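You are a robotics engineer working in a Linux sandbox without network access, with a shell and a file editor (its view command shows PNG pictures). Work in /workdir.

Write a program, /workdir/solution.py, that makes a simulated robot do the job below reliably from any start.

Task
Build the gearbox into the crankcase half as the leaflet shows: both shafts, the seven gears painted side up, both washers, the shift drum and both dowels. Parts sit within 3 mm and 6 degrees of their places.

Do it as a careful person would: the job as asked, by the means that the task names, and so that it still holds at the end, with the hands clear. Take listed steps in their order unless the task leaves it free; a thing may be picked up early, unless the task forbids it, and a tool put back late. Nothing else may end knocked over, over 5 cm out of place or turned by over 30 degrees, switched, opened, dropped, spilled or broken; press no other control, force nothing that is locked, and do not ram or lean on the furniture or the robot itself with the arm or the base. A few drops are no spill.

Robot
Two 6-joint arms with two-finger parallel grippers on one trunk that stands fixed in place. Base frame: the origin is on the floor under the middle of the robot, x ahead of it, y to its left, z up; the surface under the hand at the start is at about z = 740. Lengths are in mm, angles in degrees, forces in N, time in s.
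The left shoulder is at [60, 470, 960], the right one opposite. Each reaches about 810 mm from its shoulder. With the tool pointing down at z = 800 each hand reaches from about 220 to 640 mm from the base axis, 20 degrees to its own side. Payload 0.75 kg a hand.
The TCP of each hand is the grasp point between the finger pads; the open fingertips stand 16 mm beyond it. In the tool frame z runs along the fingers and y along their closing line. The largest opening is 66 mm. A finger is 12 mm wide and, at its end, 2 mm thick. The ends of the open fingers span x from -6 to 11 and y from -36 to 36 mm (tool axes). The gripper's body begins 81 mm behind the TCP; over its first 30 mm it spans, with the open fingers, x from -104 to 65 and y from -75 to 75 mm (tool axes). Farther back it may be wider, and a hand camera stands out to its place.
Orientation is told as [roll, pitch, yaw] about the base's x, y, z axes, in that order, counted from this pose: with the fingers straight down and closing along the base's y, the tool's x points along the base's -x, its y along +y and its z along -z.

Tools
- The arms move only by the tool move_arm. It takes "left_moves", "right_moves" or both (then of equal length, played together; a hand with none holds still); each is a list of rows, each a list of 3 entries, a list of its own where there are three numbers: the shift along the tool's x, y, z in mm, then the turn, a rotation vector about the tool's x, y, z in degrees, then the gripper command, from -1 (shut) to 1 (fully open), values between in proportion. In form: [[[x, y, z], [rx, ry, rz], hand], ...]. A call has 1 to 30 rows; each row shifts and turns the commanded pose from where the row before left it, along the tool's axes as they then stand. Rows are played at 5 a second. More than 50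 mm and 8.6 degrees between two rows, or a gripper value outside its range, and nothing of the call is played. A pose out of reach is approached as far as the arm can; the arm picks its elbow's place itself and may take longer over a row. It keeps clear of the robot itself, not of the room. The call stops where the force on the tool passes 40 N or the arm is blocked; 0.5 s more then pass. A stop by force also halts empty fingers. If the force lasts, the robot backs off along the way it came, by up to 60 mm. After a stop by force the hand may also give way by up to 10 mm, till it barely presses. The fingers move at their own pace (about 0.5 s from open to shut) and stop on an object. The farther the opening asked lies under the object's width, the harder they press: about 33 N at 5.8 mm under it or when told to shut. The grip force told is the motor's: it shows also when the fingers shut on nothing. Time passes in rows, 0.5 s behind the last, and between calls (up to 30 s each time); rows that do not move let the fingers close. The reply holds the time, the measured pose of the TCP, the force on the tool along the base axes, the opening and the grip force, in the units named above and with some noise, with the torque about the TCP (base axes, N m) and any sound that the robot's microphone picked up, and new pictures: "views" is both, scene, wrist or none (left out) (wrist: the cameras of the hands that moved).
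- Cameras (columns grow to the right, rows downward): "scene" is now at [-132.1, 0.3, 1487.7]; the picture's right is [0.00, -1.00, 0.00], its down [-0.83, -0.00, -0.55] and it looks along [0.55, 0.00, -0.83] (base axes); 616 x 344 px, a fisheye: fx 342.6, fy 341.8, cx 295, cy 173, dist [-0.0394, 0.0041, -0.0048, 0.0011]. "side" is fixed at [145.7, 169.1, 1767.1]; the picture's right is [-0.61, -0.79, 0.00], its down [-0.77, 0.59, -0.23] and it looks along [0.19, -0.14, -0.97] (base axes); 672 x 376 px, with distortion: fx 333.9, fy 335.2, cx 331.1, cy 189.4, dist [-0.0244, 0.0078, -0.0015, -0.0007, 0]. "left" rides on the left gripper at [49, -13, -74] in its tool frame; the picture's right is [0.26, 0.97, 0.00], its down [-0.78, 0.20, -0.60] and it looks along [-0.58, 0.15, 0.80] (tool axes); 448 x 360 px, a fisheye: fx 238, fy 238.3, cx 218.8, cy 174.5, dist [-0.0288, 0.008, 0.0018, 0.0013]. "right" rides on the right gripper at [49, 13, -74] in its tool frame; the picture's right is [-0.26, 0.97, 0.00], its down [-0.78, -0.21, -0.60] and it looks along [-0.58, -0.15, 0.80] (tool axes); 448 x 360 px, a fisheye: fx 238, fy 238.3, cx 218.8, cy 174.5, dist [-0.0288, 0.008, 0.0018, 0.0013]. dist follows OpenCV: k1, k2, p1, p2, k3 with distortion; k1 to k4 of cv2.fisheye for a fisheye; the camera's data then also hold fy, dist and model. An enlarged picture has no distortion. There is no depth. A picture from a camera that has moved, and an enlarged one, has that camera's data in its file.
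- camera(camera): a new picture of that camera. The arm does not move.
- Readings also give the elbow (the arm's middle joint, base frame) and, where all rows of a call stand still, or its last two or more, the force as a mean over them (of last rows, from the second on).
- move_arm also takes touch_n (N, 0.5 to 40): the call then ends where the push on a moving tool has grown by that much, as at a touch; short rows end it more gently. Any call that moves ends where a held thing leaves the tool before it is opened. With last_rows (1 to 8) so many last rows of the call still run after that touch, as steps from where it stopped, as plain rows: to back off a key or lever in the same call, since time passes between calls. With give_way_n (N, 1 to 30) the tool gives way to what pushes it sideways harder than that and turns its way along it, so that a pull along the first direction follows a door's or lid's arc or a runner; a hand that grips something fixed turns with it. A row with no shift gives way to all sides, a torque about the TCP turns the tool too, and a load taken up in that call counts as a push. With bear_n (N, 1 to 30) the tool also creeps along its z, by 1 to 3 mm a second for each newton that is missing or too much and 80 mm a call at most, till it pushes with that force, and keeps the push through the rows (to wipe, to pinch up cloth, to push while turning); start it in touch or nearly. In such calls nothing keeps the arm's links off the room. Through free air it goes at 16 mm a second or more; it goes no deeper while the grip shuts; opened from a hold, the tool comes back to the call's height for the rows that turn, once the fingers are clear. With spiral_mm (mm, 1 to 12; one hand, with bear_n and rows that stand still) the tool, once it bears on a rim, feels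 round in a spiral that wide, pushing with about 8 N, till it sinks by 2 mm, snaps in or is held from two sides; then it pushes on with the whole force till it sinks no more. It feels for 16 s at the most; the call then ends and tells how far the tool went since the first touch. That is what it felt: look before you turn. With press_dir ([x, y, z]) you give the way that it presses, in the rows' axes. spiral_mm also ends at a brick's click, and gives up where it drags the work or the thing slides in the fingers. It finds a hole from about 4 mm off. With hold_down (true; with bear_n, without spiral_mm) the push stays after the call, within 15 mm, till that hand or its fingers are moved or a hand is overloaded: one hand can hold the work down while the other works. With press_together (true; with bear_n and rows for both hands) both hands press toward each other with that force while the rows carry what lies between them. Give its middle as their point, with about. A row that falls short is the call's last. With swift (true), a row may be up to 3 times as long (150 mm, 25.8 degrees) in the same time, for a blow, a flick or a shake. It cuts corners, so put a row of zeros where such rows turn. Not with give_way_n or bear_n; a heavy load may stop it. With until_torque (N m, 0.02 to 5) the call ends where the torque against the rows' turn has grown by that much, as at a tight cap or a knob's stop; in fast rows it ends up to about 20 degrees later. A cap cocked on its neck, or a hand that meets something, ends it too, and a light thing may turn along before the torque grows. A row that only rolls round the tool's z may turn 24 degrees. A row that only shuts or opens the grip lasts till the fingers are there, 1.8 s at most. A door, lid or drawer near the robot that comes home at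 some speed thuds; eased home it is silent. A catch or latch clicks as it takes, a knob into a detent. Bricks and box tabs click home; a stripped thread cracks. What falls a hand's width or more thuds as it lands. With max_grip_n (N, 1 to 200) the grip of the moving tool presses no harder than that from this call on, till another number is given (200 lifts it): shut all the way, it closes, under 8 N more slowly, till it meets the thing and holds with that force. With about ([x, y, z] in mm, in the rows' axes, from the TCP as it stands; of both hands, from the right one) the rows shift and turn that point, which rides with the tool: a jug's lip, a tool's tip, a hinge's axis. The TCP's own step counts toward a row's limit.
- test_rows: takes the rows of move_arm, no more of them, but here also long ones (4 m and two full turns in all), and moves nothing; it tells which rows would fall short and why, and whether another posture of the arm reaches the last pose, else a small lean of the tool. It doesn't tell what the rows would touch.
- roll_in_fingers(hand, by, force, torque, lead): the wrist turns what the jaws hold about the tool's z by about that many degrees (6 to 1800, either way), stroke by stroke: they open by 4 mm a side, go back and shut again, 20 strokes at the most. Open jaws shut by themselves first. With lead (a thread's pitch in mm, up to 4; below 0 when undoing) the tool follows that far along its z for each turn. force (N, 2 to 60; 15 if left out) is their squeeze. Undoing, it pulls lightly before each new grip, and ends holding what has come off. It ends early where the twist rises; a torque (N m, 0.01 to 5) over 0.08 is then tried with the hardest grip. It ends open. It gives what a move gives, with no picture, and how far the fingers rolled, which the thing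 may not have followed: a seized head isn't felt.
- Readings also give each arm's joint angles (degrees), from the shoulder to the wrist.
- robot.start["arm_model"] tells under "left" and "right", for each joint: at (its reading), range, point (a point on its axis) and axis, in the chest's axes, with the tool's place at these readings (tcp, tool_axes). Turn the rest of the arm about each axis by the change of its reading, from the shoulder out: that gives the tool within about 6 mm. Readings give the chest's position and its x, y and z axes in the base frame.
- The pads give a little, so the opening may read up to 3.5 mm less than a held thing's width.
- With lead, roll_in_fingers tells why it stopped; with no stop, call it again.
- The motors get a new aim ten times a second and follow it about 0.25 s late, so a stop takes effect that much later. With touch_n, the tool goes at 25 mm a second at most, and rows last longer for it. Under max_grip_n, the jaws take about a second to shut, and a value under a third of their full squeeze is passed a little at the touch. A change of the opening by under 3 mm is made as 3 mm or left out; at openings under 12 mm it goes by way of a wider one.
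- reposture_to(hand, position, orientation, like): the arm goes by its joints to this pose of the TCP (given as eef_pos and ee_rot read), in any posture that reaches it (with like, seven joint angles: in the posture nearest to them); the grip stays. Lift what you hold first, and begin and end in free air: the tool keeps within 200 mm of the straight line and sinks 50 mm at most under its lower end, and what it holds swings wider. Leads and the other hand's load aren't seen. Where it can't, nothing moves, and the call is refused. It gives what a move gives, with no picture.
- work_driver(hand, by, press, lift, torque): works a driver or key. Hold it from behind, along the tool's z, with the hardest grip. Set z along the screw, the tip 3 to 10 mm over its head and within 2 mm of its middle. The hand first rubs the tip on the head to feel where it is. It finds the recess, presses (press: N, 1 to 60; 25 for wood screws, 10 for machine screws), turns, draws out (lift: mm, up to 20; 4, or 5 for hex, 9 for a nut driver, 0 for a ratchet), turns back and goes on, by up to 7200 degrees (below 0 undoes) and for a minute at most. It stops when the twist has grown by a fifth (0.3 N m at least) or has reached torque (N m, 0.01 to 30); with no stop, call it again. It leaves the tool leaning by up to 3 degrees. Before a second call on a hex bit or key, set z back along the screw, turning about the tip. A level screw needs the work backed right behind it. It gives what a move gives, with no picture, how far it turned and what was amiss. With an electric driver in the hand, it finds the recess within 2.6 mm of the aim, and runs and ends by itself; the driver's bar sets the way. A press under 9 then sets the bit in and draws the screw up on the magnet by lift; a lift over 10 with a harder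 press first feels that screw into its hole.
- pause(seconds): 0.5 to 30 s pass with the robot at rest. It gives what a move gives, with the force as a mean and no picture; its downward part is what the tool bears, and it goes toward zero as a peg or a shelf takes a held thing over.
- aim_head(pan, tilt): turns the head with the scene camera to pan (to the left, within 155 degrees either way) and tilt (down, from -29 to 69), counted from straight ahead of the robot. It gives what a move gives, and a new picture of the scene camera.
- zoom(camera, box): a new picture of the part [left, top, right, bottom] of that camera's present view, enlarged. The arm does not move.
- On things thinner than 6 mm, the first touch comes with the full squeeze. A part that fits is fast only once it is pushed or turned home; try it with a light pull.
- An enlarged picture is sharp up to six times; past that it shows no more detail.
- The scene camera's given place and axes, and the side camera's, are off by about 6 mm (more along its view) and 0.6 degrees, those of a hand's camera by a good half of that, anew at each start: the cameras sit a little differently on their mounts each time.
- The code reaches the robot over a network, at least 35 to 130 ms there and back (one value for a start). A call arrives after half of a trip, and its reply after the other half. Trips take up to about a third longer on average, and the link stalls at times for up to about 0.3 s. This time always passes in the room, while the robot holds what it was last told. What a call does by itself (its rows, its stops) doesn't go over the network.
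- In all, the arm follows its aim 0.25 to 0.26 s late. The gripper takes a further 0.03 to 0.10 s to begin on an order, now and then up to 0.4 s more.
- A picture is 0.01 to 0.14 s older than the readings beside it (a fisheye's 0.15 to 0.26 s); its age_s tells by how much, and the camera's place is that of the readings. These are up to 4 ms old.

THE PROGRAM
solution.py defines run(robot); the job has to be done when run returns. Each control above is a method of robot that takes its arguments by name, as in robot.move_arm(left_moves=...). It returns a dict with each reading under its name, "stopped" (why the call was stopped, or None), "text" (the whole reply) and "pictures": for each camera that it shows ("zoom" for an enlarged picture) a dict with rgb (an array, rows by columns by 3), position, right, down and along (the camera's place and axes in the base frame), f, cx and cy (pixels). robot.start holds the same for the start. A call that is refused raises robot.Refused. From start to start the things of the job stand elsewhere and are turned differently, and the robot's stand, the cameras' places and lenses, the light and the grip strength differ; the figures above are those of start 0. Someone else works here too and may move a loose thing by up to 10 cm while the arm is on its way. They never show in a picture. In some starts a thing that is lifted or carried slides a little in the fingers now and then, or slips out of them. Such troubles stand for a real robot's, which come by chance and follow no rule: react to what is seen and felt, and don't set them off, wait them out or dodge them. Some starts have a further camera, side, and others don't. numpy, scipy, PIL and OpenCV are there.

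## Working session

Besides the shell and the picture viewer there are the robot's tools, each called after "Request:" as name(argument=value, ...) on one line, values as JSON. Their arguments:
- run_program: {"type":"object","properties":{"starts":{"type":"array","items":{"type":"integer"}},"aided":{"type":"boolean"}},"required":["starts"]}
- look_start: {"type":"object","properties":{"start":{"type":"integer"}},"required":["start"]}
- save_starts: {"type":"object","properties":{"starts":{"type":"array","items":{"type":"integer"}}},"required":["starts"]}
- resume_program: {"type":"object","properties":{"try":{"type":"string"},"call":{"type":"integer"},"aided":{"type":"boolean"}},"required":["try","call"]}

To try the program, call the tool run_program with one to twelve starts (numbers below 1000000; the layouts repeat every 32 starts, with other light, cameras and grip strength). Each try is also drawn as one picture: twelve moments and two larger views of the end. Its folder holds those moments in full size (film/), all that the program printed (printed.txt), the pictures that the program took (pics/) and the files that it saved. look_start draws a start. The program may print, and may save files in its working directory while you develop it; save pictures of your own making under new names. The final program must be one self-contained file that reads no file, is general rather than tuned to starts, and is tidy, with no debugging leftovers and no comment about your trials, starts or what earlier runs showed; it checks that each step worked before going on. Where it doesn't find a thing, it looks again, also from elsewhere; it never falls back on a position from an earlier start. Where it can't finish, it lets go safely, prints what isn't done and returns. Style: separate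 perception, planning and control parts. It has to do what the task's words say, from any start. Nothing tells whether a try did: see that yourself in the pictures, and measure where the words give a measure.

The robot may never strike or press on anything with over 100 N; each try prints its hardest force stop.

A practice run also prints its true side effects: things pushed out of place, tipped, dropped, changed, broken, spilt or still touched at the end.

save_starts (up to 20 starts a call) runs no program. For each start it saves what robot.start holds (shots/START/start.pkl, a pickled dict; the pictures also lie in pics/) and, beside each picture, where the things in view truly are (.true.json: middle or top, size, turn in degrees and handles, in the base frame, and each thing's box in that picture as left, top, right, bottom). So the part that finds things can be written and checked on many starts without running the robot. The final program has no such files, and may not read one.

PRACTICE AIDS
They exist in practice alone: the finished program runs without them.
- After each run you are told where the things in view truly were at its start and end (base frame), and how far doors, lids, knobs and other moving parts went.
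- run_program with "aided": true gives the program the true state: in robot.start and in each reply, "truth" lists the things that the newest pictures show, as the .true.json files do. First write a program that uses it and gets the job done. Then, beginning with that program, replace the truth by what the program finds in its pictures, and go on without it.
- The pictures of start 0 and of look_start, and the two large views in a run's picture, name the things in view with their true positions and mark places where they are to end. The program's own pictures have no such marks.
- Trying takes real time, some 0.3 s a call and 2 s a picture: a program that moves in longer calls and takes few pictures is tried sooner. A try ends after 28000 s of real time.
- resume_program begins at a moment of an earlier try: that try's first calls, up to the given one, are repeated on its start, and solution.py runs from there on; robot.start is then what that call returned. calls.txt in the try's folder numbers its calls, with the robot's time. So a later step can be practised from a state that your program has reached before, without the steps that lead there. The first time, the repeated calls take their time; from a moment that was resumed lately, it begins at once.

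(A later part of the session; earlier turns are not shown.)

```bash
cd /workdir; cat src/60_job.py
```

```text
# ======================================================================================
# The job: looking round the workplace, and fitting the parts
# ======================================================================================

class Workplace:
    """The arms, the bench and the parts. It moves the arms about and keeps track of the parts."""

    def __init__(self, robot):
        self.robot = robot
        self.arms = {hand: Arm(robot, hand) for hand in SIDES}
        self.parts = gearbox()
        self.working = None
        self.bench = self.scene = self.scene_balance = None

    def relief(self, without=None):
        return self.bench.with_parts([part for part in self.parts if part is not without])

    def missing(self):
        return [part for part in self.parts if part.pose is None]

    def set_up(self):
        """Finds the crankcase, the leaflet and the parts, and learns where the arms truly are."""
        for arm in self.arms.values():
            arm.anchor()
            arm.follow([PARKED])
        base = self.find_bench()
        for arm in self.arms.values():
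            arm.model = ArmModel(arm.hand, base, arm.stated_mount)
        unseen = self.scan_scene(self.mat_places(), False)
        for arm in self.arms.values():
            self.calibrate(arm)
        self.comb(unseen, 6, False)
        self.comb(self.mat_places(), 10, True)

    def find_bench(self):
        """Places the scene camera and the fixed things. Returns the base frame in the bench frame."""
        for pan, tilt in ((0, 52), (8, 46), (-8, 58)):
            picture = self.robot.aim_head(pan=pan, tilt=tilt)["pictures"]["scene"]
            base = find_case(View(picture, stated_pose(picture))).pose.inverse()
            self.scene = View(picture, base @ stated_pose(picture))
            zoomed = self.robot.zoom(camera="scene", box=box_round(self.scene, CASE_EDGES.points, 60))
            close = View(zoomed["pictures"]["zoom"], self.scene.pose)
            fit = locate_camera([close], stiffness(10, 10, 15, 0.7, 0.7, 0.7))
            trace("case", fit.matched, fit.expected, base.inverse().p)
            if fit.share > 0.5:
                self.scene.pose = close.pose = fit.pose
                self.scene_balance = white_balance(close)
                self.bench = Relief.of_bench(base)
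                self.scene.blockers = [self.bench]
                leaflet = find_leaflet(self.scene)
                trace("leaflet", leaflet.share, leaflet.pose.p, leaflet.pose.R[:, 0])
                self.bench.add_leaflet(leaflet.pose)
                return base
        raise Trouble("the crankcase is not to be seen")

    def calibrate(self, arm):
        self.use(arm)
        for _ in range(12):
            self.travel(arm, survey_posture(arm.model, self.relief(), arm.q))
            view = self.look(arm)
            if len(arm.model.sightings) >= 7:
                arm.balance = arm.balance * white_balance(view)
                return
        raise Trouble(f"the {arm.hand} hand's camera does not find the crankcase")

    def use(self, arm):
        """Parks the arm that has been working, unless it is this one."""
        if self.working not in (None, arm):
            self.travel(self.working, PARKED)
        if arm and arm is not self.working:
            arm.anchor()
        self.working = arm

    def travel(self, arm, q, part=None, held=None):
        points = gripper_points(arm.width)[::3]
        if part:
            points = np.vstack([points, held.apply(part.shape.hull)])
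        postures = route(arm.model, self.relief(without=part), arm.q, q, points)
        if postures is None:
            raise Trouble("there is no free way")
        arm.follow(postures, pace=30 if part else 45, still=2)

    def look(self, arm, part=None):
        """A picture from the hand's camera. Where the crankcase shows in it, the arm learns from it."""
        view = arm.picture()
        view.blockers = [Fingers(arm.tool, arm.width), *self.parts]
        doubt = arm.model.doubt(arm.q)
        loose = stiffness(20, 20, 20, 5, 5, 5)
        if np.sqrt(np.diag(doubt)[3:]).max() > 0.4:
            fit = search_camera(view, loose)
        else:
            fit = locate_camera([view], np.linalg.inv(doubt))
            guess, view.pose = view.pose, fit.pose
            fit = locate_camera([view], loose, (2, 1.5))
            view.pose = guess
        trace("look", arm.hand, fit.matched, fit.expected, view.pose.change_to(fit.pose))
        if fit.matched > 50 and fit.share > 0.5:
            arm.model.learn(arm.q, fit)
        view.pose = arm.model.camera(arm.q)
        view.blockers = [Fingers(arm.tool, arm.width), self.bench, *(p for p in self.parts if p is not part)]
        return view

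    def close_up(self, arm, view, points):
        points = points[view.framed(points)]
        if len(points) == 0:
            return view
        close = arm.picture(box_round(view, points, 40))
        close.blockers = view.blockers
        return close

    def mat_places(self):
        """Places all over the mat, at the height of a small part."""
        places = grid(np.arange(*MAT[:2], 10), np.arange(*MAT[2:], 10), [0])
        places[:, 2] = self.bench.height(places) + 12
        return places[places[:, 2] < RACK_Z + 14]

    def identify(self, views, wanted, tumbled):
        """Gives the missing parts the poses in which these views show them."""
        for shape in (MAIN_SHAFT, COUNTERSHAFT, *GEARS.values(), DRUM, WASHER, DOWEL):
            parts = [part for part in self.missing() if part.shape is shape]
            if parts:
                poses = identify(views, self.bench, self.parts, shape, wanted, tumbled)[:len(parts)]
                for part, pose in zip(parts, poses):
                    part.pose = pose
                    trace("found", part.name, pose.p, pose.axis)

    def low_places(self, places):
        return self.bench.height(places, -2) < RACK_Z + 2

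    def scan_scene(self, places, tumbled):
        """Looks for the missing parts with the scene camera. Returns the places that it cannot see."""
        self.use(None)
        views = []
        for corner in grid([-213, -10], [-360, -141, 79], [MAT_Z]):
            box = box_round(self.scene, corner + grid([0, 205], [0, 219], [0, 50]), 40)
            picture = self.robot.zoom(camera="scene", box=box)["pictures"]["zoom"]
            views.append(View(picture, self.scene.pose, self.scene_balance, [self.bench, *self.parts]))
        self.identify(views, self.low_places, tumbled)
        return places[~np.any([view.sees(places - UP * 10) for view in views], 0)]

    def comb(self, places, looks, tumbled, wanted=None):
        """Looks at these places with the hands' cameras, till no part is missing."""
        for seed in range(looks):
            if not self.missing() or len(places) == 0:
                return
            near = norm(places[:, None, :2] - places[:, :2], axis=2) < 85
            near = near[near.sum(1).argmax()]
            target = places[near].mean(0)
            options = [(*lookout(arm.model, self.relief(), target, 250, seed), arm) for arm in self.arms.values()]
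            _, q, arm = min(options, key=lambda option: option[0] + (option[2] is not self.working))
            trace("comb", target, len(places), near.sum(), _, arm.hand)
            if q is None:
                places = places[~near]
                continue
            self.use(arm)
            self.travel(arm, q)
            close = self.close_up(arm, self.look(arm), target + circle(12) * 105)
            self.identify([close], wanted or self.low_places, tumbled)
            places = places[~close.sees(places)]

    def find_again(self, part, last_seen):
        """Looks for a part that is not where it was: near there first, and then everywhere."""
        def nearby(places):
            return (norm(places[:, :2] - last_seen[:2], axis=1) < 125) & (self.bench.height(places, -2) < RIM_Z + 1)

        places = grid(np.arange(*MAT[:2], 10), np.arange(*MAT[2:], 10), [0])
        places[:, 2] = self.bench.height(places) + 12
        self.comb(places[nearby(places)], 4, True, nearby)
        if part.pose is None:
            self.comb(self.scan_scene(self.mat_places(), True), 6, True)
        self.comb(self.mat_places(), 10, True)
        if part.pose is None:
            raise Trouble("it is nowhere to be seen")

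    def measure(self, arm, part):
        """Measures a loose part from close by. Tells whether it is there."""
        view = self.look(arm, part)
        first = measure_resting([view], part.shape, part.pose, 12)
        close = self.close_up(arm, view, first.pose.apply(part.shape.hull))
        fit = measure_resting([close], part.shape, first.pose, 1.5)
        trace("measure", part.name, first.matched, first.expected, fit.matched, fit.expected, round(likeness(close, part.shape, fit.pose), 2), fit.pose.p, fit.pose.axis, "moved", fit.pose.p - part.pose.p)
        show(part, close, fit.pose)
        if fit.share > 0.33:
            part.pose = fit.pose
        return fit.share > 0.33

    def measure_held(self, arm, part, held):
        """The pose in the tool's frame of the part that the arm holds."""
        part.pose = arm.tool @ held
        view = self.look(arm, part)
        close = self.close_up(arm, view, (arm.tool @ held).apply(part.shape.hull))
        fit = measure_held([close], part.shape, arm.tool, arm.tool @ held, 3)
        if fit.share < 0.5:
            fit = max(fit, measure_held([close], part.shape, arm.tool, arm.tool @ held, 9), key=lambda f: f.share)
        if fit.share > 0.5:
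            off_middle = arm.tool.local(fit.pose.along(fit.pose.local(arm.tool.apply(PINCH))[2]))[1]
            arm.model.fingers = arm.model.fingers.shifted([0, 0.6 * off_middle, 0])
        now = arm.tool.inverse() @ fit.pose
        trace("held", part.name, fit.matched, fit.expected, "shift", now.p - held.p, "turn", turn_vector(swing(held.axis, now.axis)), "w", arm.width)
        show(part, close, fit.pose)
        return now if fit.share > 0.25 else held

    def measure_seated(self, arm, part, seat):
        """Measures a part that was left in this seat. Tells whether it is there."""
        view = self.look(arm, part)
        close = self.close_up(arm, view, seat.pose.apply(part.shape.hull))
        fit = measure_seated([close], part.shape, seat)
        trace("seated", part.name, fit.matched, fit.expected, round(likeness(close, part.shape, fit.pose), 2), fit.pose.p - seat.pose.p, fit.pose.axis)
        show(part, close, fit.pose)
        part.pose = fit.pose
        return fit.share > 0.25


class Fitter:
    """Takes the parts up and fits them, one after the other."""
    ATTEMPTS = 8

    def __init__(self, workplace):
        self.place = workplace
        self.parts = workplace.parts

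    def plan(self, part):
        """The next carry for this part. Of two like parts, the handier one is taken."""
        models = [arm.model for arm in self.place.arms.values()]
        twins = [p for p in self.parts if p.shape is part.shape and p.pose is not None and not p.fitted]
        plans = [(plan_carry(models, self.place.relief(without=p), p.shape, p.pose, part.seat), p) for p in twins]
        carry, twin = min(plans, key=lambda plan: cost_of(plan[0]) + 3 * bool(plan[0] and plan[0].seat is not part.seat))
        if carry is None:
            raise Trouble("there is no way to take it")
        part.pose, twin.pose = twin.pose, part.pose
        trace("plan", part.name, carry.take.model.hand, round(carry.take.cost, 1), round(carry.leave.cost, 1), "lean", round(angle_between(carry.take.tool.axis, -UP)), round(angle_between(carry.leave.tool.axis, -UP)), "" if carry.seat is part.seat else ("via", carry.seat.pose.p))
        return carry

    def approach(self, arm, part, stance):
        """Brings the open hand over the part and measures it there. Returns the stance that suits it then."""
        arm.opening = OPEN
        for _ in range(3):
            over = stance.tool.raised(height_over_pinch(part.pose, stance.grasp) + HOVER)
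            self.place.travel(arm, arm.model.joints(over))
            if not self.place.measure(arm, part):
                raise Lost("it is not where it was seen")
            planned = stance.tool
            stance = pick_stance(arm.model, self.place.relief(without=part), part.pose, stance.grasp, planned)
            if stance is None:
                raise Trouble("it cannot be taken as planned")
            if norm(planned.change_to(stance.tool)[3:]) < 15:
                break
        return stance

    def take(self, arm, part, stance):
        """Grips the part and draws it out of what it stands in. Returns the grasp that came of it."""
        stance = self.approach(arm, part, stance)
        aim, grasp, top = stance.tool, stance.grasp, height_over_pinch(part.pose, stance.grasp)
        arm.opening = stance.opening
        arm.settle(aim.raised(top + 16), PINCH, 1.8, 6)
        if top > 12:
            arm.go_straight(aim.raised(10))
        arm.settle(aim.raised(6), PINCH, 0.9, 4)
        if part.shape is WASHER:
            left = arm.slide(aim.raised(-4), PINCH, 2.5, 6.5, 0.9) - 4
            arm.ease()
        else:
            left = arm.slide(aim, PINCH, 4, 6, 0.9)
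        trace("at part", round(left, 1), arm.miss(aim, PINCH), arm.force)
        if left > 4:
            raise Lost("the fingers met something on their way down")
        arm.grip(0)
        trace("gripped", arm.width, arm.miss(aim, PINCH), arm.force)
        if not -4 < arm.width - grasp.width < 1.5:
            arm.grip(stance.opening)
            raise Lost("the fingers did not close on it")
        arm.held_width = arm.width
        middle = arm.tool.local(part.pose.apply(grasp.held.local(PINCH) * UP))
        held = Pose(middle * [1, 0, 1] - grasp.held.axis * grasp.held.local(PINCH)[2], grasp.held.R)
        sunk = self.place.bench.height(part.pose.p) - part.pose.p[2]
        if sunk > 5:
            arm.slide(arm.tool.raised(sunk + 1), held.p, 6, 22, 1.5)
        return Grasp(part.shape, held, grasp.width)

    def bring(self, arm, part, grasp, stance, seat):
        """Carries the part over the seat and measures how it sits in the fingers.

        Returns the stance that suits that."""
        relief = self.place.relief(without=part)
        if seat.carrier:
            top = seat.carrier.pose.along(seat.carrier.shape.length)
            seat = Seat(Pose((*top[:2], seat.pose.p[2])), seat.mouth, seat.carrier)
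        for _ in range(3):
            over = stance.tool.raised(seat.mouth - (stance.tool @ grasp.held).p[2] + 22)
            self.place.travel(arm, arm.model.joints(over), part, grasp.held)
            grasp.held = self.place.measure_held(arm, part, grasp.held)
            planned, stance = stance.tool, seat_stance(arm.model, relief, seat, grasp, stance.tool)
            if stance is None:
                raise Trouble("it sits badly in the fingers")
            trace("replanned", round(stance.cost, 1), planned.change_to(stance.tool))
            if norm(planned.change_to(stance.tool)[3:]) < 12:
                break
        return stance

    def insert(self, arm, stance, seat):
        """Lowers the part into its seat."""
        aim, foot = stance.tool, stance.grasp.held.p
        depth = seat.mouth - aim.apply(foot)[2]
        arm.settle(aim.raised(depth + 10), foot, 2.0, 5)
        if seat.depth == 0:
            arm.settle(aim.raised(5), foot, 3, 3)
            arm.slide(aim.raised(-2), foot, 2.5, 6, 0.9)
        else:
            arm.settle(aim.raised(depth + 4), foot, 0.8 if seat.carrier else 0.45, 2.5)
            trace("over mouth", arm.miss(aim.raised(depth), foot))
            left = arm.slide(aim.raised(max(0, depth - 6)), foot, 3, 7, 1.5)
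            trace("entered", round(left, 1), arm.miss(aim, foot), arm.force)
            if left > 2.5:
                arm.feel_in(3, 6)
            left = arm.slide(aim, foot, 12 if seat.carrier else 4, 10, 2 if seat.carrier else 1)
            trace("down", round(left, 1), arm.miss(aim, foot), arm.force)
            if left > max(3.5, depth - 8):
                raise Trouble("it does not go in")
        if arm.force[2] > 6:
            arm.ease()

    def let_go(self, arm, part, stance, seat):
        """Opens the hand, draws it off, and looks whether the part has stayed in its seat."""
        arm.grip(stance.opening)
        part.pose = seat.pose
        top = max(seat.mouth, seat.pose.apply(part.shape.hull)[:, 2].max())
        arm.rise(top - arm.tool.apply(PINCH)[2] + 25)
        arm.grip(OPEN)
        if seat is not part.seat:
            return
        if not self.place.measure_seated(arm, part, seat):
            raise Lost("it is not in its seat")
        part.fitted = part.pose.p[2] < seat.pose.p[2] + 3

    def carry(self, part, plan):
        arm = self.place.arms[plan.take.model.hand]
        self.place.use(arm)
        grasp = self.take(arm, part, plan.take)
        stance = plan.leave
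        for tries_left in (2, 1, 0):
            try:
                stance = self.bring(arm, part, grasp, stance, plan.seat)
                self.insert(arm, stance, plan.seat)
                break
            except Trouble as trouble:
                trace("TROUBLE holding", trouble)
                if arm.held_width is None:
                    raise
                arm.rise(15)
                if not tries_left:
                    self.set_aside(arm, part, grasp)
                    raise
        self.let_go(arm, part, stance, plan.seat)

    def set_aside(self, arm, part, grasp):
        """Puts the part that the arm holds down in a free place."""
        relief = self.place.relief(without=part)
        options = [(seat_stance(arm.model, relief, seat, grasp), seat)
                   for seat in spare_seats(relief, part.shape, arm.tool @ grasp.held)[:60]]
        stance, seat = min(options, key=lambda option: cost_of(option[0]), default=(None, None))
        if stance:
            stance = self.bring(arm, part, grasp, stance, seat)
            self.insert(arm, stance, seat)
            self.let_go(arm, part, stance, seat)

    def withdraw(self):
        """Takes the working hand up and away after a step that failed."""
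        arm = self.place.working
        if arm:
            if arm.opening == 0:
                arm.grip(min(OPEN, arm.width + 8))
            arm.rise(max(20, TRAVEL_Z + FINGERTIP - arm.tool.p[2]))
            arm.grip(OPEN)

    def install(self, part):
        """Tries till the part is seen in its seat. Tells whether it is."""
        last_seen = CASE_MIDDLE
        for _ in range(self.ATTEMPTS):
            try:
                if part.pose is None:
                    self.place.find_again(part, last_seen)
                self.carry(part, self.plan(part))
            except Trouble as trouble:
                print(f"{part.name}: {trouble}")
                trace("TROUBLE", part.name, trouble)
                arm = self.place.working
                if isinstance(trouble, (Lost, Halted)) and arm:
                    last_seen, part.pose = arm.tool.p, None
                self.withdraw()
            if part.fitted:
                return True
        return False


def main(robot):
    workplace = Workplace(robot)
    try:
        workplace.set_up()
        fitter = Fitter(workplace)
        for part in workplace.parts:
            if not fitter.install(part):
                break
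        workplace.use(None)
    except Trouble as trouble:
        print(f"Stopped: {trouble}")
    undone = [part.name for part in workplace.parts if not part.fitted]
    print("Not fitted: " + ", ".join(undone) if undone else "The gearbox is built.")
```

View /workdir/start0/pics/000_scene.png

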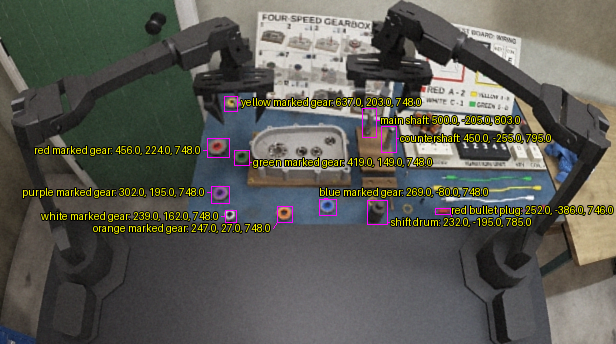

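```bash
cd /workdir; cat dev/off.py dev/t.sh dev/rows.py dev/fits.py dev/p4.py dev/layouts.py dev/g2.py; ls runs/016_start0 runs/016_start0/film; ls shots | head -40
```

```text
"""offline helpers"""
import glob,pickle,os,re,sys,json
import numpy as np, cv2
np.set_printoptions(linewidth=200,suppress=True,precision=2)
def source(pat='src/*.py'): return ''.join(open(f).read() for f in sorted(glob.glob('/workdir/'+pat)))
class Pic(dict):
    def __missing__(s,k):
        if k=='rgb': return cv2.imread(s['file'])[:,:,::-1].copy()
        raise KeyError(k)
def load(run):
    d=glob.glob(f'/workdir/runs/{run}*')[0] if not os.path.isdir(run) else run
    log,notes=pickle.load(open(d+'/log.pkl','rb'))
    files={}
    for f in sorted(glob.glob(d+'/pics/*.png'),key=lambda f:int(os.path.basename(f).split('_')[0])):
        files.setdefault(os.path.basename(f)[:-4].split('_')[1],[]).append(f)
    for n,k,r in log:
        for name in list(r.get('pictures',{})):
            r['pictures'][name]=Pic(r['pictures'][name],file=files[name].pop(0) if files.get(name) else None)
    return log,notes
def picture(log,i): return list(log[i][2]['pictures'].values())[0]
def montage(ims,cols,out,labels=None):
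    H=max(i.shape[0] for i in ims);W=max(i.shape[1] for i in ims); rows=(len(ims)+cols-1)//cols
    M=np.zeros((rows*H,cols*W,3),np.uint8)
    for k,i in enumerate(ims):
        i=np.ascontiguousarray(i)
        if labels is not None: cv2.putText(i,str(labels[k]),(3,14),0,0.5,(255,255,0),1)
        M[k//cols*H:k//cols*H+i.shape[0],k%cols*W:k%cols*W+i.shape[1]]=i
    cv2.imwrite('/workdir/view/'+out,M[:,:,::-1])
#!/bin/bash
# t.sh run start [lo hi]
awk -v lo=${3:-0} -v hi=${4:-99999} '$1+0>=lo && $1+0<=hi' /workdir/runs/$1_start$2/trace.txt | grep -v "  move" | grep -v " look " | cut -c1-${W:-190}
import sys; sys.path.insert(0,'/workdir/dev')
from off import *
log,notes=load('/workdir/runs/'+sys.argv[1])
for i in range(int(sys.argv[2]),int(sys.argv[3])+1):
    n,k,r=log[i]
    h='left' if 'left_moves' in k or k.get('hand')=='left' else 'right'
    rows=k.get(h+'_moves',[])
    print(i,n,{a:b for a,b in k.items() if 'moves' not in a and a not in('like','position','orientation')},'t',r.get('time_s'),r.get(h+'_eef_pos'),'w',r.get(h+'_width'),'g',r.get(h+'_grip_force'),[l for l in r.get('text','').split('\n') if not l.startswith(('left','right','chest','head','time'))][:3])
    if len(sys.argv)>4:
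        for row in rows: print('      ',np.array(row[0]),np.array(row[1]),round(row[2],2))
import sys; sys.path.insert(0,'/workdir/dev')
from off import *
# usage: fits.py pattern run[:lo:hi] ...
pat=sys.argv[1]; ims=[];labs=[]
for spec in sys.argv[2:]:
    run,*rg=spec.split(':'); lo,hi=(int(rg[0]),int(rg[1])) if rg else (0,10**9)
    log,notes=load('/workdir/runs/'+run)
    for n in notes:
        if n[1]=='fit' and lo<=n[0]<=hi and re.search(pat,n[2]):
            p=picture(log,n[0]); im=p['rgb'].copy()
            s=320/max(im.shape[:2]); im=cv2.resize(im,None,fx=s,fy=s,interpolation=cv2.INTER_AREA)
            im=np.clip(im*(170/max(np.percentile(im.mean(2),97),90)),0,255).astype(np.uint8)
            for x,y in n[-1]: cv2.circle(im,(int(round((x+.5)*s-.5)),int(round((y+.5)*s-.5))),1,(255,0,255),-1)
            ims.append(im); labs.append(f'{run[9:]}:{n[0]} {n[2]}')
montage(ims[:24],6 if len(ims)>12 else 4,'fits.png',labs[:24]); print(len(ims))
exec(open('/workdir/dev/layouts.py').read())
from multiprocessing import Pool
def one(i):
    O,bench,parts,models=layout(i); out=[]; t0=time.time()
    for part in parts:
        if part.pose is None: out.append(part.name+' ?'); part.pose=part.seat.pose; continue
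        txt=''
        for leg in range(3):
            relief=bench.with_parts([p for p in parts if p is not part]); t1=time.time()
            c=plan_carry(models,relief,part.shape,part.pose,part.seat)
            if c is None: txt+=' NONE'; break
            if c.seat is not part.seat or leg or c.cost>2.5:
                txt+=f" {c.take.model.hand[0]}{angle_between(c.take.tool.axis,-UP):.0f}/{angle_between(c.leave.tool.axis,-UP):.0f} {c.take.cost:.1f}+{c.leave.cost:.1f}"+('' if c.seat is part.seat else f" via {c.seat.pose.p[:2].round()} ({time.time()-t1:.0f}s)")
            part.pose=c.seat.pose
            if c.seat is part.seat: break
        part.pose=part.seat.pose
        if txt: out.append(part.name.replace(' gear','').replace("shaft's",'')+txt)
    return f'{i} ({time.time()-t0:.0f}s): '+' | '.join(out)
with Pool(2) as P:
    for l in P.imap(one,[int(a) for a in sys.argv[1:]] or range(32)): print(l,flush=True)
exec(open('/workdir/dev/fd.py').read())
def layout(i):
    T={}
    for f in glob.glob(f'/workdir/shots/{i}/pics/*.true.json'):
        for t in json.load(open(f))['things']: T[(t['name'],tuple(t['centre']))]=t
    if os.path.isdir(f'/workdir/runs/015_start{i}'):
        T={(t['name'],tuple(t['centre'])):t for t in [n for n in load(f'/workdir/runs/015_start{i}')[1] if n[1]=='truth'][0][2]}
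    T=list(T.values()); N={t['name']:np.array(t['centre']) for t in T}
    O=N['main shaft']*[1,1,0]+[-85,188.8,0] if 'main shaft' in N else N['countershaft']*[1,1,0]+[-35,238.8,0]
    base=Pose(-O); bench=Relief.of_bench(base)
    lf=([t for t in T if 'leaflet' in t['name']]+[dict(yaw=-90,centre=O+[265,0,0])])[0]; R=about_z(lf['yaw']+90); bench.add_leaflet(Pose((np.array(lf['centre'])-O-R@[93,0,0])*[1,1,0],R))
    parts=gearbox(); left=list(T)
    for part in parts:
        key={'gear':part.name.replace(' gear',' marked gear'),'washer':'thrust washer','dowel':'case dowel'}.get(part.name.split()[-1],part.name)
        c=[t for t in left if t['name']==key]
        if not c: continue
        t=max(c,key=lambda t:t['centre'][1]); left.remove(t); m=np.array(t['centre'])-O
        if t['tilt']<3: part.pose=Pose([*m[:2],t['foot_top_z'][0]])
        else:
            opts=[R for R in leanings([t['tilt']],10) if lowered(bench,part.shape,R,m[None])[1][0]]
            R=min(opts,key=lambda R:abs(lowered(bench,part.shape,R,m[None])[0][0,2]+R[2]@part.shape.middle-m[2])) if opts else about_y(t['tilt'])
            if part.shape is DRUM: R={4:about_z(-90),12:about_z(-7),25:about_z(200),14:about_z(90)}[i]@about_y(t['tilt'])
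            part.pose=Pose(m-R@part.shape.middle,R)
    models=[ArmModel(h,base,Pose([49,-13*SIDES[h],-74])) for h in SIDES]
    return O,bench,parts,models
exec(open('/workdir/dev/fd.py').read())
SEC=eval(sys.argv[1])
ims=[]
for run,i,hand,w in [('016_start7',475,'right',8.6),('016_start7',474,'right',8.6),('016_start7',434,'right',66),('016_start0',157-6,'left',66),('016_start0',508,'right',8.6),('016_start7',376,'right',26.2)]:
    log,notes=load('/workdir/runs/'+run); p=picture(log,i); hand=log[i][1]['camera']
    r=log[0][2]; R=Rotation.from_euler("xyz", r[hand+"_ee_rot"], degrees=True).as_matrix()
    mount=Pose(r[hand+'_eef_pos'],R@FINGERS_DOWN).inverse()@stated_pose(r['pictures'][hand])
    v=View(p,mount); S=640/v.size[0]
    im=np.clip(cv2.resize((v.rgb/255)**0.6*255,None,fx=S,fy=S,interpolation=cv2.INTER_CUBIC),0,255).astype(np.uint8)
    for sg in (1,-1):
        C=[np.array([(x,sg*(y+w/2),z) for x,y in [(a,c),(b,c),(b,d),(a,d)]]) for z,a,b,c,d in SEC]
        segs=[(c[k],c[(k+1)%4]) for c in C for k in range(4)]+[(c[k],e[k]) for c,e in zip(C,C[1:]) for k in range(4)]
        for a,b in segs:
            P=(v.project(np.linspace(a,b,12))+.5)*S-.5
            cv2.polylines(im,[np.round(P).astype(np.int32)],False,(255,0,255),1)
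    ims.append(im)
montage(ims,3,'a.png')
runs/016_start0:
calls.txt
film
film.png
log.pkl
pics
printed.txt
solution.py
trace.txt

runs/016_start0/film:
00_0s.png
01_92s.png
02_148s.png
03_287s.png
04_446s.png
05_796s.png
06_995s.png
07_1395s.png
08_1736s.png
09_2378s.png
10_2817s.png
11_3144s.png
0
1
10
11
12
13
14
15
16
17
18
19
2
20
21
22
23
24
25
26
27
28
29
3
30
31
4
5
6
7
8
9
```

```bash
cd /workdir; for s in 0 2 7 18 22 24; do echo "== $s"; grep -E "TROUBLE|STOPPED|REFUSED" runs/016_start$s/trace.txt | cut -c1-170 | head -14; done
```

```text
== 0
 158 STOPPED stopped in row 7 (left hand): the held thing left the tool; the commanded pose is now the measured one
 160 TROUBLE holding it left the fingers
 160 TROUBLE yellow gear it left the fingers
 175 STOPPED stopped in row 6 (left hand): the held thing left the tool; the commanded pose is now the measured one
 177 TROUBLE holding it left the fingers
 177 TROUBLE yellow gear it left the fingers
 220 STOPPED stopped in row 6 (left hand): the held thing left the tool; the commanded pose is now the measured one
 222 TROUBLE holding it left the fingers
 222 TROUBLE green gear it left the fingers
 262 TROUBLE blue gear it is not where it was seen
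 433 TROUBLE main shaft's washer it is not where it was seen
 487 STOPPED stopped in row 1 (right hand): it sank and bears again, or is held from two sides; the commanded pose is now the measured one
 508 TROUBLE holding it sits badly in the fingers
 512 TROUBLE holding it sits badly in the fingers
== 2
 472 TROUBLE holding it does not go in
 497 TROUBLE holding it does not go in
 514 TROUBLE holding it does not go in
 525 TROUBLE shift drum it does not go in
 531 TROUBLE shift drum it is not where it was seen
 536 TROUBLE shift drum there is no way to take it
 538 TROUBLE shift drum there is no way to take it
 540 TROUBLE shift drum there is no way to take it
 542 TROUBLE shift drum there is no way to take it
 544 TROUBLE shift drum there is no way to take it
 546 TROUBLE shift drum there is no way to take it
== 7
 499 TROUBLE right dowel it is not in its seat
 592 TROUBLE right dowel it is nowhere to be seen
 681 TROUBLE right dowel it is nowhere to be seen
 776 TROUBLE right dowel it is nowhere to be seen
 871 TROUBLE right dowel it is nowhere to be seen
 922 TROUBLE right dowel it is not where it was seen
1006 TROUBLE right dowel it is nowhere to be seen
1060 TROUBLE right dowel it is not where it was seen
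== 18
 141 STOPPED stopped in row 1 (right hand): it sank and bears again, or is held from two sides; the commanded pose is now the measured one
 437 STOPPED stopped in row 6 (right hand): the held thing left the tool; the commanded pose is now the measured one
 439 TROUBLE holding it left the fingers
 439 TROUBLE purple gear it left the fingers
 515 TROUBLE main shaft's washer the fingers did not close on it
 534 TROUBLE main shaft's washer the fingers did not close on it
 551 TROUBLE main shaft's washer the fingers did not close on it
 571 TROUBLE main shaft's washer the fingers did not close on it
 588 TROUBLE main shaft's washer the fingers did not close on it
 606 TROUBLE main shaft's washer the fingers did not close on it
 624 TROUBLE main shaft's washer the fingers did not close on it
 642 TROUBLE main shaft's washer the fingers did not close on it
== 22
 306 TROUBLE blue gear it is not where it was seen
 588 STOPPED stopped in row 1 (right hand): it sank and bears again, or is held from two sides; the commanded pose is now the measured one
 595 TROUBLE right dowel it is not in its seat
 657 TROUBLE right dowel it is not where it was seen
 669 TROUBLE right dowel it is not where it was seen
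 681 TROUBLE right dowel it is not where it was seen
 744 TROUBLE right dowel it is not where it was seen
 807 TROUBLE right dowel it is not where it was seen
 870 TROUBLE right dowel it is not where it was seen
 882 TROUBLE right dowel it is not where it was seen
== 24
 140 STOPPED stopped in row 1 (right hand): it sank and bears again, or is held from two sides; the commanded pose is now the measured one
 248 STOPPED stopped in row 10 (left hand): the held thing left the tool; the commanded pose is now the measured one
 250 TROUBLE holding it left the fingers
 250 TROUBLE blue gear it left the fingers
 345 TROUBLE blue gear it is nowhere to be seen
 442 TROUBLE blue gear it is nowhere to be seen
 540 TROUBLE blue gear it is nowhere to be seen
 637 TROUBLE blue gear it is nowhere to be seen
 728 TROUBLE blue gear it is nowhere to be seen
 825 TROUBLE blue gear it is nowhere to be seen
 922 TROUBLE blue gear it is nowhere to be seen
```

```bash
cd /workdir; for s in 0 2 7 18 22 24; do echo "== $s"; grep -E " held " runs/016_start$s/trace.txt | cut -c1-150 | head -24; done
```

```text
== 0
  66 held main shaft 38 50 shift [-0.1  -0.09 -0.28] turn [-0.05 -0.71  0.01] w 16.1
  96 held countershaft 56 60 shift [-1.86 -0.03  0.05] turn [-0.15 -1.62  0.02] w 16.0
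 132 held red gear 62 79 shift [2.01 0.48 6.12] turn [-0.16 -1.1   0.06] w 54.5
 158 STOPPED stopped in row 7 (left hand): the held thing left the tool; the commanded pose is now the measured one
 175 STOPPED stopped in row 6 (left hand): the held thing left the tool; the commanded pose is now the measured one
 195 held yellow gear 58 77 shift [-0.33  0.28 -0.13] turn [-0.15 -0.3   0.06] w 48.1
 220 STOPPED stopped in row 6 (left hand): the held thing left the tool; the commanded pose is now the measured one
 240 held green gear 51 78 shift [-0.08  0.13 -0.23] turn [-0.   -0.94  0.  ] w 41.5
 281 held blue gear 59 84 shift [ 1.21 -0.15 -0.19] turn [ 0.   -0.99 -0.  ] w 34.4
 311 held white gear 55 70 shift [ 1.77  0.04 -0.48] turn [-0.28 -0.16  0.07] w 26.2
 346 held orange gear 75 84 shift [ 1.39 -0.03 -0.42] turn [-0.11 -0.82  0.01] w 33.0
 379 held purple gear 52 84 shift [-0.02  0.06  0.36] turn [-0.08 -1.67  0.02] w 39.5
 417 held countershaft's washer 41 72 shift [ 0.02 -0.09 -0.11] turn [-0.15 -0.11  0.  ] w 26.2
 454 held main shaft's washer 32 75 shift [ 4.33  0.32 -4.83] turn [-0.21  1.04  0.  ] w 26.4
 479 held shift drum 73 146 shift [ 2.41 -0.38  0.2 ] turn [0.71 3.19 0.09] w 34.2
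 487 STOPPED stopped in row 1 (right hand): it sank and bears again, or is held from two sides; the commanded pose is now the measured one
 487 felt [ 38.41 -79.1  835.59] ['time_s: 666.1', 'the right tool went since the first touch: [-2.5, -0.3, -14.1]', 'stopped in row 1 (right hand): i
 508 held left dowel 13 18 shift [-11.38  -0.03   7.39] turn [  0.01 -20.95  -0.  ] w 8.5
 512 held left dowel 10 18 shift [-0.15 -0.07 -0.03] turn [-0.02 -0.52 -0.  ] w 8.5
 516 held left dowel 13 18 shift [ 0.21 -0.05  0.02] turn [0.08 0.66 0.01] w 8.5
 520 held left dowel 15 19 shift [-2.5  -0.1  -4.91] turn [ -0.05 -12.72  -0.02] w 8.5
 523 held left dowel 13 18 shift [ 0.31 -0.1  -0.2 ] turn [0.03 0.78 0.01] w 8.5
 803 held left dowel 16 27 shift [-3.72 -0.26  0.53] turn [  0.  -14.3   0. ] w 8.5
 806 held left dowel 18 27 shift [ 0.08  0.17 -0.14] turn [ 0.   -0.19  0.  ] w 8.5
== 2
  74 held main shaft 17 30 shift [2.56 0.08 1.75] turn [ 0.15  4.94 -0.06] w 16.2
 119 held countershaft 44 61 shift [-1.3   0.34  0.  ] turn [-0.04 -1.7   0.01] w 16.0
 149 held red gear 57 80 shift [-0.46 -0.18 -0.37] turn [-0.43 -0.58  0.16] w 54.6
 182 held yellow gear 62 78 shift [ 0.05  0.   -0.2 ] turn [-0.37 -0.28  0.13] w 48.2
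 207 held green gear 61 85 shift [-0.38  0.03 -0.15] turn [-0.14 -0.99 -0.05] w 41.2
 237 held blue gear 56 79 shift [-2.31  0.04  0.24] turn [-0.31 -1.69  0.11] w 34.6
 266 held white gear 52 67 shift [ 0.33  0.02 -0.32] turn [-0.38  0.02  0.1 ] w 26.0
 297 held orange gear 53 84 shift [-1.18  0.1   0.22] turn [-0.48 -1.53  0.12] w 33.2
 326 held purple gear 44 84 shift [-0.37  0.03 -0.06] turn [-0.49 -0.85  0.12] w 39.6
 361 held countershaft's washer 34 75 shift [-0.5   0.39 -1.03] turn [-0.35 -1.47  0.13] w 26.0
 388 held main shaft's washer 46 72 shift [-0.78  0.15  0.74] turn [-0.2 -2.   0. ] w 26.2
 417 held main shaft's washer 25 69 shift [ 1.18 -0.14 -1.38] turn [-0.14  0.26  0.  ] w 26.2
 444 held shift drum 68 105 shift [-2.34 -0.33  2.03] turn [0.27 0.39 0.07] w 34.2
 476 held shift drum 15 68 shift [ -9.69   0.15 -14.39] turn [  0.16 -11.79  -0.02] w 34.2
 501 held shift drum 17 68 shift [ -9.66  -0.13 -14.57] turn [  0.37 -11.82   0.03] w 34.2
 518 held shift drum 19 92 shift [-8.92 -0.3   1.03] turn [-0.11 -7.32 -0.06] w 34.2
== 7
  70 held main shaft 33 54 shift [-3.46 -0.14  0.21] turn [ 0.09 -2.5  -0.03] w 16.3
 113 held countershaft 61 87 shift [-4.52  0.08  0.03] turn [ 0.27 -4.72 -0.07] w 16.2
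 145 held red gear 58 78 shift [ 0.03 -0.29 -0.49] turn [-0.29 -0.76  0.1 ] w 54.8
 173 held yellow gear 76 85 shift [ 0.13 -0.15 -0.09] turn [-0.07 -0.37 -0.02] w 48.1
 202 held green gear 54 84 shift [-0.53 -0.07 -0.32] turn [-0.06 -0.6  -0.02] w 41.5
 228 held blue gear 63 84 shift [-0.43 -0.02  0.19] turn [-0.14 -0.89 -0.05] w 34.7
 254 held white gear 43 77 shift [-0.78  0.18  2.26] turn [ 0.14 -0.21 -0.03] w 26.5
 286 held orange gear 58 84 shift [-0.02 -0.07 -0.26] turn [-0.12 -0.94  0.03] w 33.2
 316 held purple gear 53 84 shift [ 0.1  -0.02  0.44] turn [-0.18 -1.36  0.05] w 39.7
 349 held countershaft's washer 40 73 shift [-0.4   0.5  -1.09] turn [-0.15  0.6   0.  ] w 26.5
 377 held main shaft's washer 55 74 shift [-0.39  0.26  0.31] turn [-0.14  1.46 -0.07] w 26.2
 403 held shift drum 69 150 shift [-2.77  1.72  1.77] turn [-1.35 -1.31  0.34] w 34.6
 443 held left dowel 11 16 shift [-0.56 -0.06 -0.34] turn [ 0.08 -2.4   0.  ] w 8.6
 475 held right dowel 15 18 shift [-14.29  -0.18   0.51] turn [ -0.02 -27.73   0.  ] w 8.6
 478 held right dowel 7 10 shift [-0.12 -0.02 -0.19] turn [ 0.   -0.38  0.  ] w 8.6
== 18
  88 held main shaft 22 27 shift [-0.4   0.19  4.5 ] turn [-0.05  0.72  0.01] w 16.2
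 124 held countershaft 53 78 shift [-0.51 -0.2  -1.18] turn [ 0.23 -0.77  0.03] w 16.2
 141 STOPPED stopped in row 1 (right hand): it sank and bears again, or is held from two sides; the commanded pose is now the measured one
 141 felt [  0.61 -43.19 825.92] ['time_s: 248.4', 'the right tool went since the first touch: [-0.9, -0.4, -9.3]', 'stopped in row 1 (right hand): it
 168 held red gear 80 84 shift [ 1.34 -0.36 -0.75] turn [-0.26 -0.14  0.03] w 54.7
 199 held red gear 72 84 shift [-0.79  0.12 -0.33] turn [ 0.11 -1.75 -0.03] w 54.7
 233 held yellow gear 84 84 shift [ 0.44 -0.16 -0.62] turn [0.13 0.42 0.  ] w 47.9
 255 held yellow gear 82 84 shift [-1.94  0.02 -0.23] turn [ 0.14 -0.83 -0.02] w 47.9
 287 held green gear 46 70 shift [1.6  0.02 1.62] turn [-0.28 -1.16  0.18] w 41.3
 316 held blue gear 66 84 shift [ 0.73  0.01 -0.45] turn [-0.19 -0.87  0.  ] w 34.9
 341 held blue gear 65 84 shift [-0.15  0.01 -0.33] turn [ 0.1  -0.93 -0.01] w 34.9
 371 held white gear 50 80 shift [-0.59  0.04 -0.15] turn [-0.04 -6.5  -0.02] w 26.4
 408 held orange gear 52 75 shift [-1.24  0.02 -0.76] turn [ 0.32 -1.89 -0.12] w 33.0
 437 STOPPED stopped in row 6 (right hand): the held thing left the tool; the commanded pose is now the measured one
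 456 held purple gear 60 78 shift [-0.36 -0.02 -0.73] turn [ 0.12 -1.24 -0.04] w 40.0
 488 held countershaft's washer 28 56 shift [-0.06 -0.15 -0.81] turn [ 0.03 -0.04  0.  ] w 26.4
== 22
  65 held main shaft 46 71 shift [-0.94 -0.3  -0.68] turn [ 0.38 -1.32 -0.1 ] w 16.3
 104 held countershaft 58 73 shift [-2.24 -0.06 -0.55] turn [ 0.08 -2.09 -0.01] w 16.3
 142 held red gear 62 73 shift [ 0.4   0.52 -0.25] turn [-0.07  0.87  0.03] w 55.0
 168 held red gear 81 84 shift [-0.64 -0.07  0.24] turn [ 0.05 -1.56 -0.01] w 54.7
 200 held yellow gear 82 84 shift [-0.02  0.22  0.51] turn [ 0.23 -0.19  0.  ] w 48.0
 224 held yellow gear 75 84 shift [-0.29 -0.03 -0.06] turn [-0.17 -1.27  0.04] w 48.2
 253 held green gear 64 85 shift [-2.27  0.15 -0.05] turn [-0.29 -0.49  0.  ] w 41.3
 284 held green gear 62 84 shift [-0.15 -0.    0.32] turn [ 0.   -1.16 -0.  ] w 41.5
 328 held blue gear 60 80 shift [ 0.69  0.02 -0.23] turn [ 0.16 -1.26 -0.06] w 34.8
 354 held white gear 60 80 shift [-0.48 -0.05  0.38] turn [ 0.21 -0.63 -0.05] w 25.9
 385 held orange gear 55 79 shift [-1.41 -0.04  0.77] turn [ 0.21 -2.07 -0.08] w 32.9
 417 held purple gear 68 84 shift [-0.56 -0.03  0.79] turn [ 0.13 -1.78 -0.03] w 40.1
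 446 held countershaft's washer 34 72 shift [ 0.29 -0.14 -0.31] turn [-0.06 -0.31  0.  ] w 26.2
 473 held main shaft's washer 27 76 shift [ 0.04 -0.43  2.6 ] turn [-0.19  3.4   0.05] w 26.2
 504 held shift drum 73 150 shift [-0.48  0.28  1.54] turn [-0.35  0.75  0.04] w 34.3
 534 held left dowel 11 20 shift [ 0.99 -0.07 -2.25] turn [ 0.09  2.73 -0.01] w 8.6
 575 held right dowel 13 15 shift [-6.71 -0.11 -0.17] turn [  0.   -17.26   0.  ] w 8.6
 578 held right dowel 15 17 shift [-3.83 -0.03  0.16] turn [ 0.02 -9.56  0.01] w 8.6
 581 held right dowel 14 16 shift [ 0.12  0.09 -0.36] turn [ 0.   -0.08  0.  ] w 8.6
 588 STOPPED stopped in row 1 (right hand): it sank and bears again, or is held from two sides; the commanded pose is now the measured one
 588 felt [ -59.04 -115.11  822.55] ['time_s: 783.1', 'the right tool went since the first touch: [5.4, -2.9, -4.8]', 'stopped in row 1 (right hand): 
== 24
  86 held main shaft 47 64 shift [-2.68  0.37  0.16] turn [-0.14 -2.04  0.02] w 16.1
 126 held countershaft 72 94 shift [-0.53  0.07 -0.75] turn [ 0.14 -1.11  0.02] w 16.1
 140 STOPPED stopped in row 1 (right hand): it sank and bears again, or is held from two sides; the commanded pose is now the measured one
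 140 felt [  0.9  -41.71 827.29] ['time_s: 239.2', 'the right tool went since the first touch: [-0.6, 1.0, -6.9]', 'stopped in row 1 (right hand): it 
 164 held red gear 61 81 shift [ 0.04 -0.39 -0.26] turn [-0.26 -1.64  0.1 ] w 54.5
 194 held yellow gear 73 84 shift [-0.58 -0.15  0.14] turn [-0.16 -0.75 -0.06] w 48.3
 222 held green gear 54 82 shift [ 0.59  0.   -0.99] turn [-0.36 -1.48  0.13] w 41.4
 248 STOPPED stopped in row 10 (left hand): the held thing left the tool; the commanded pose is now the measured one
```

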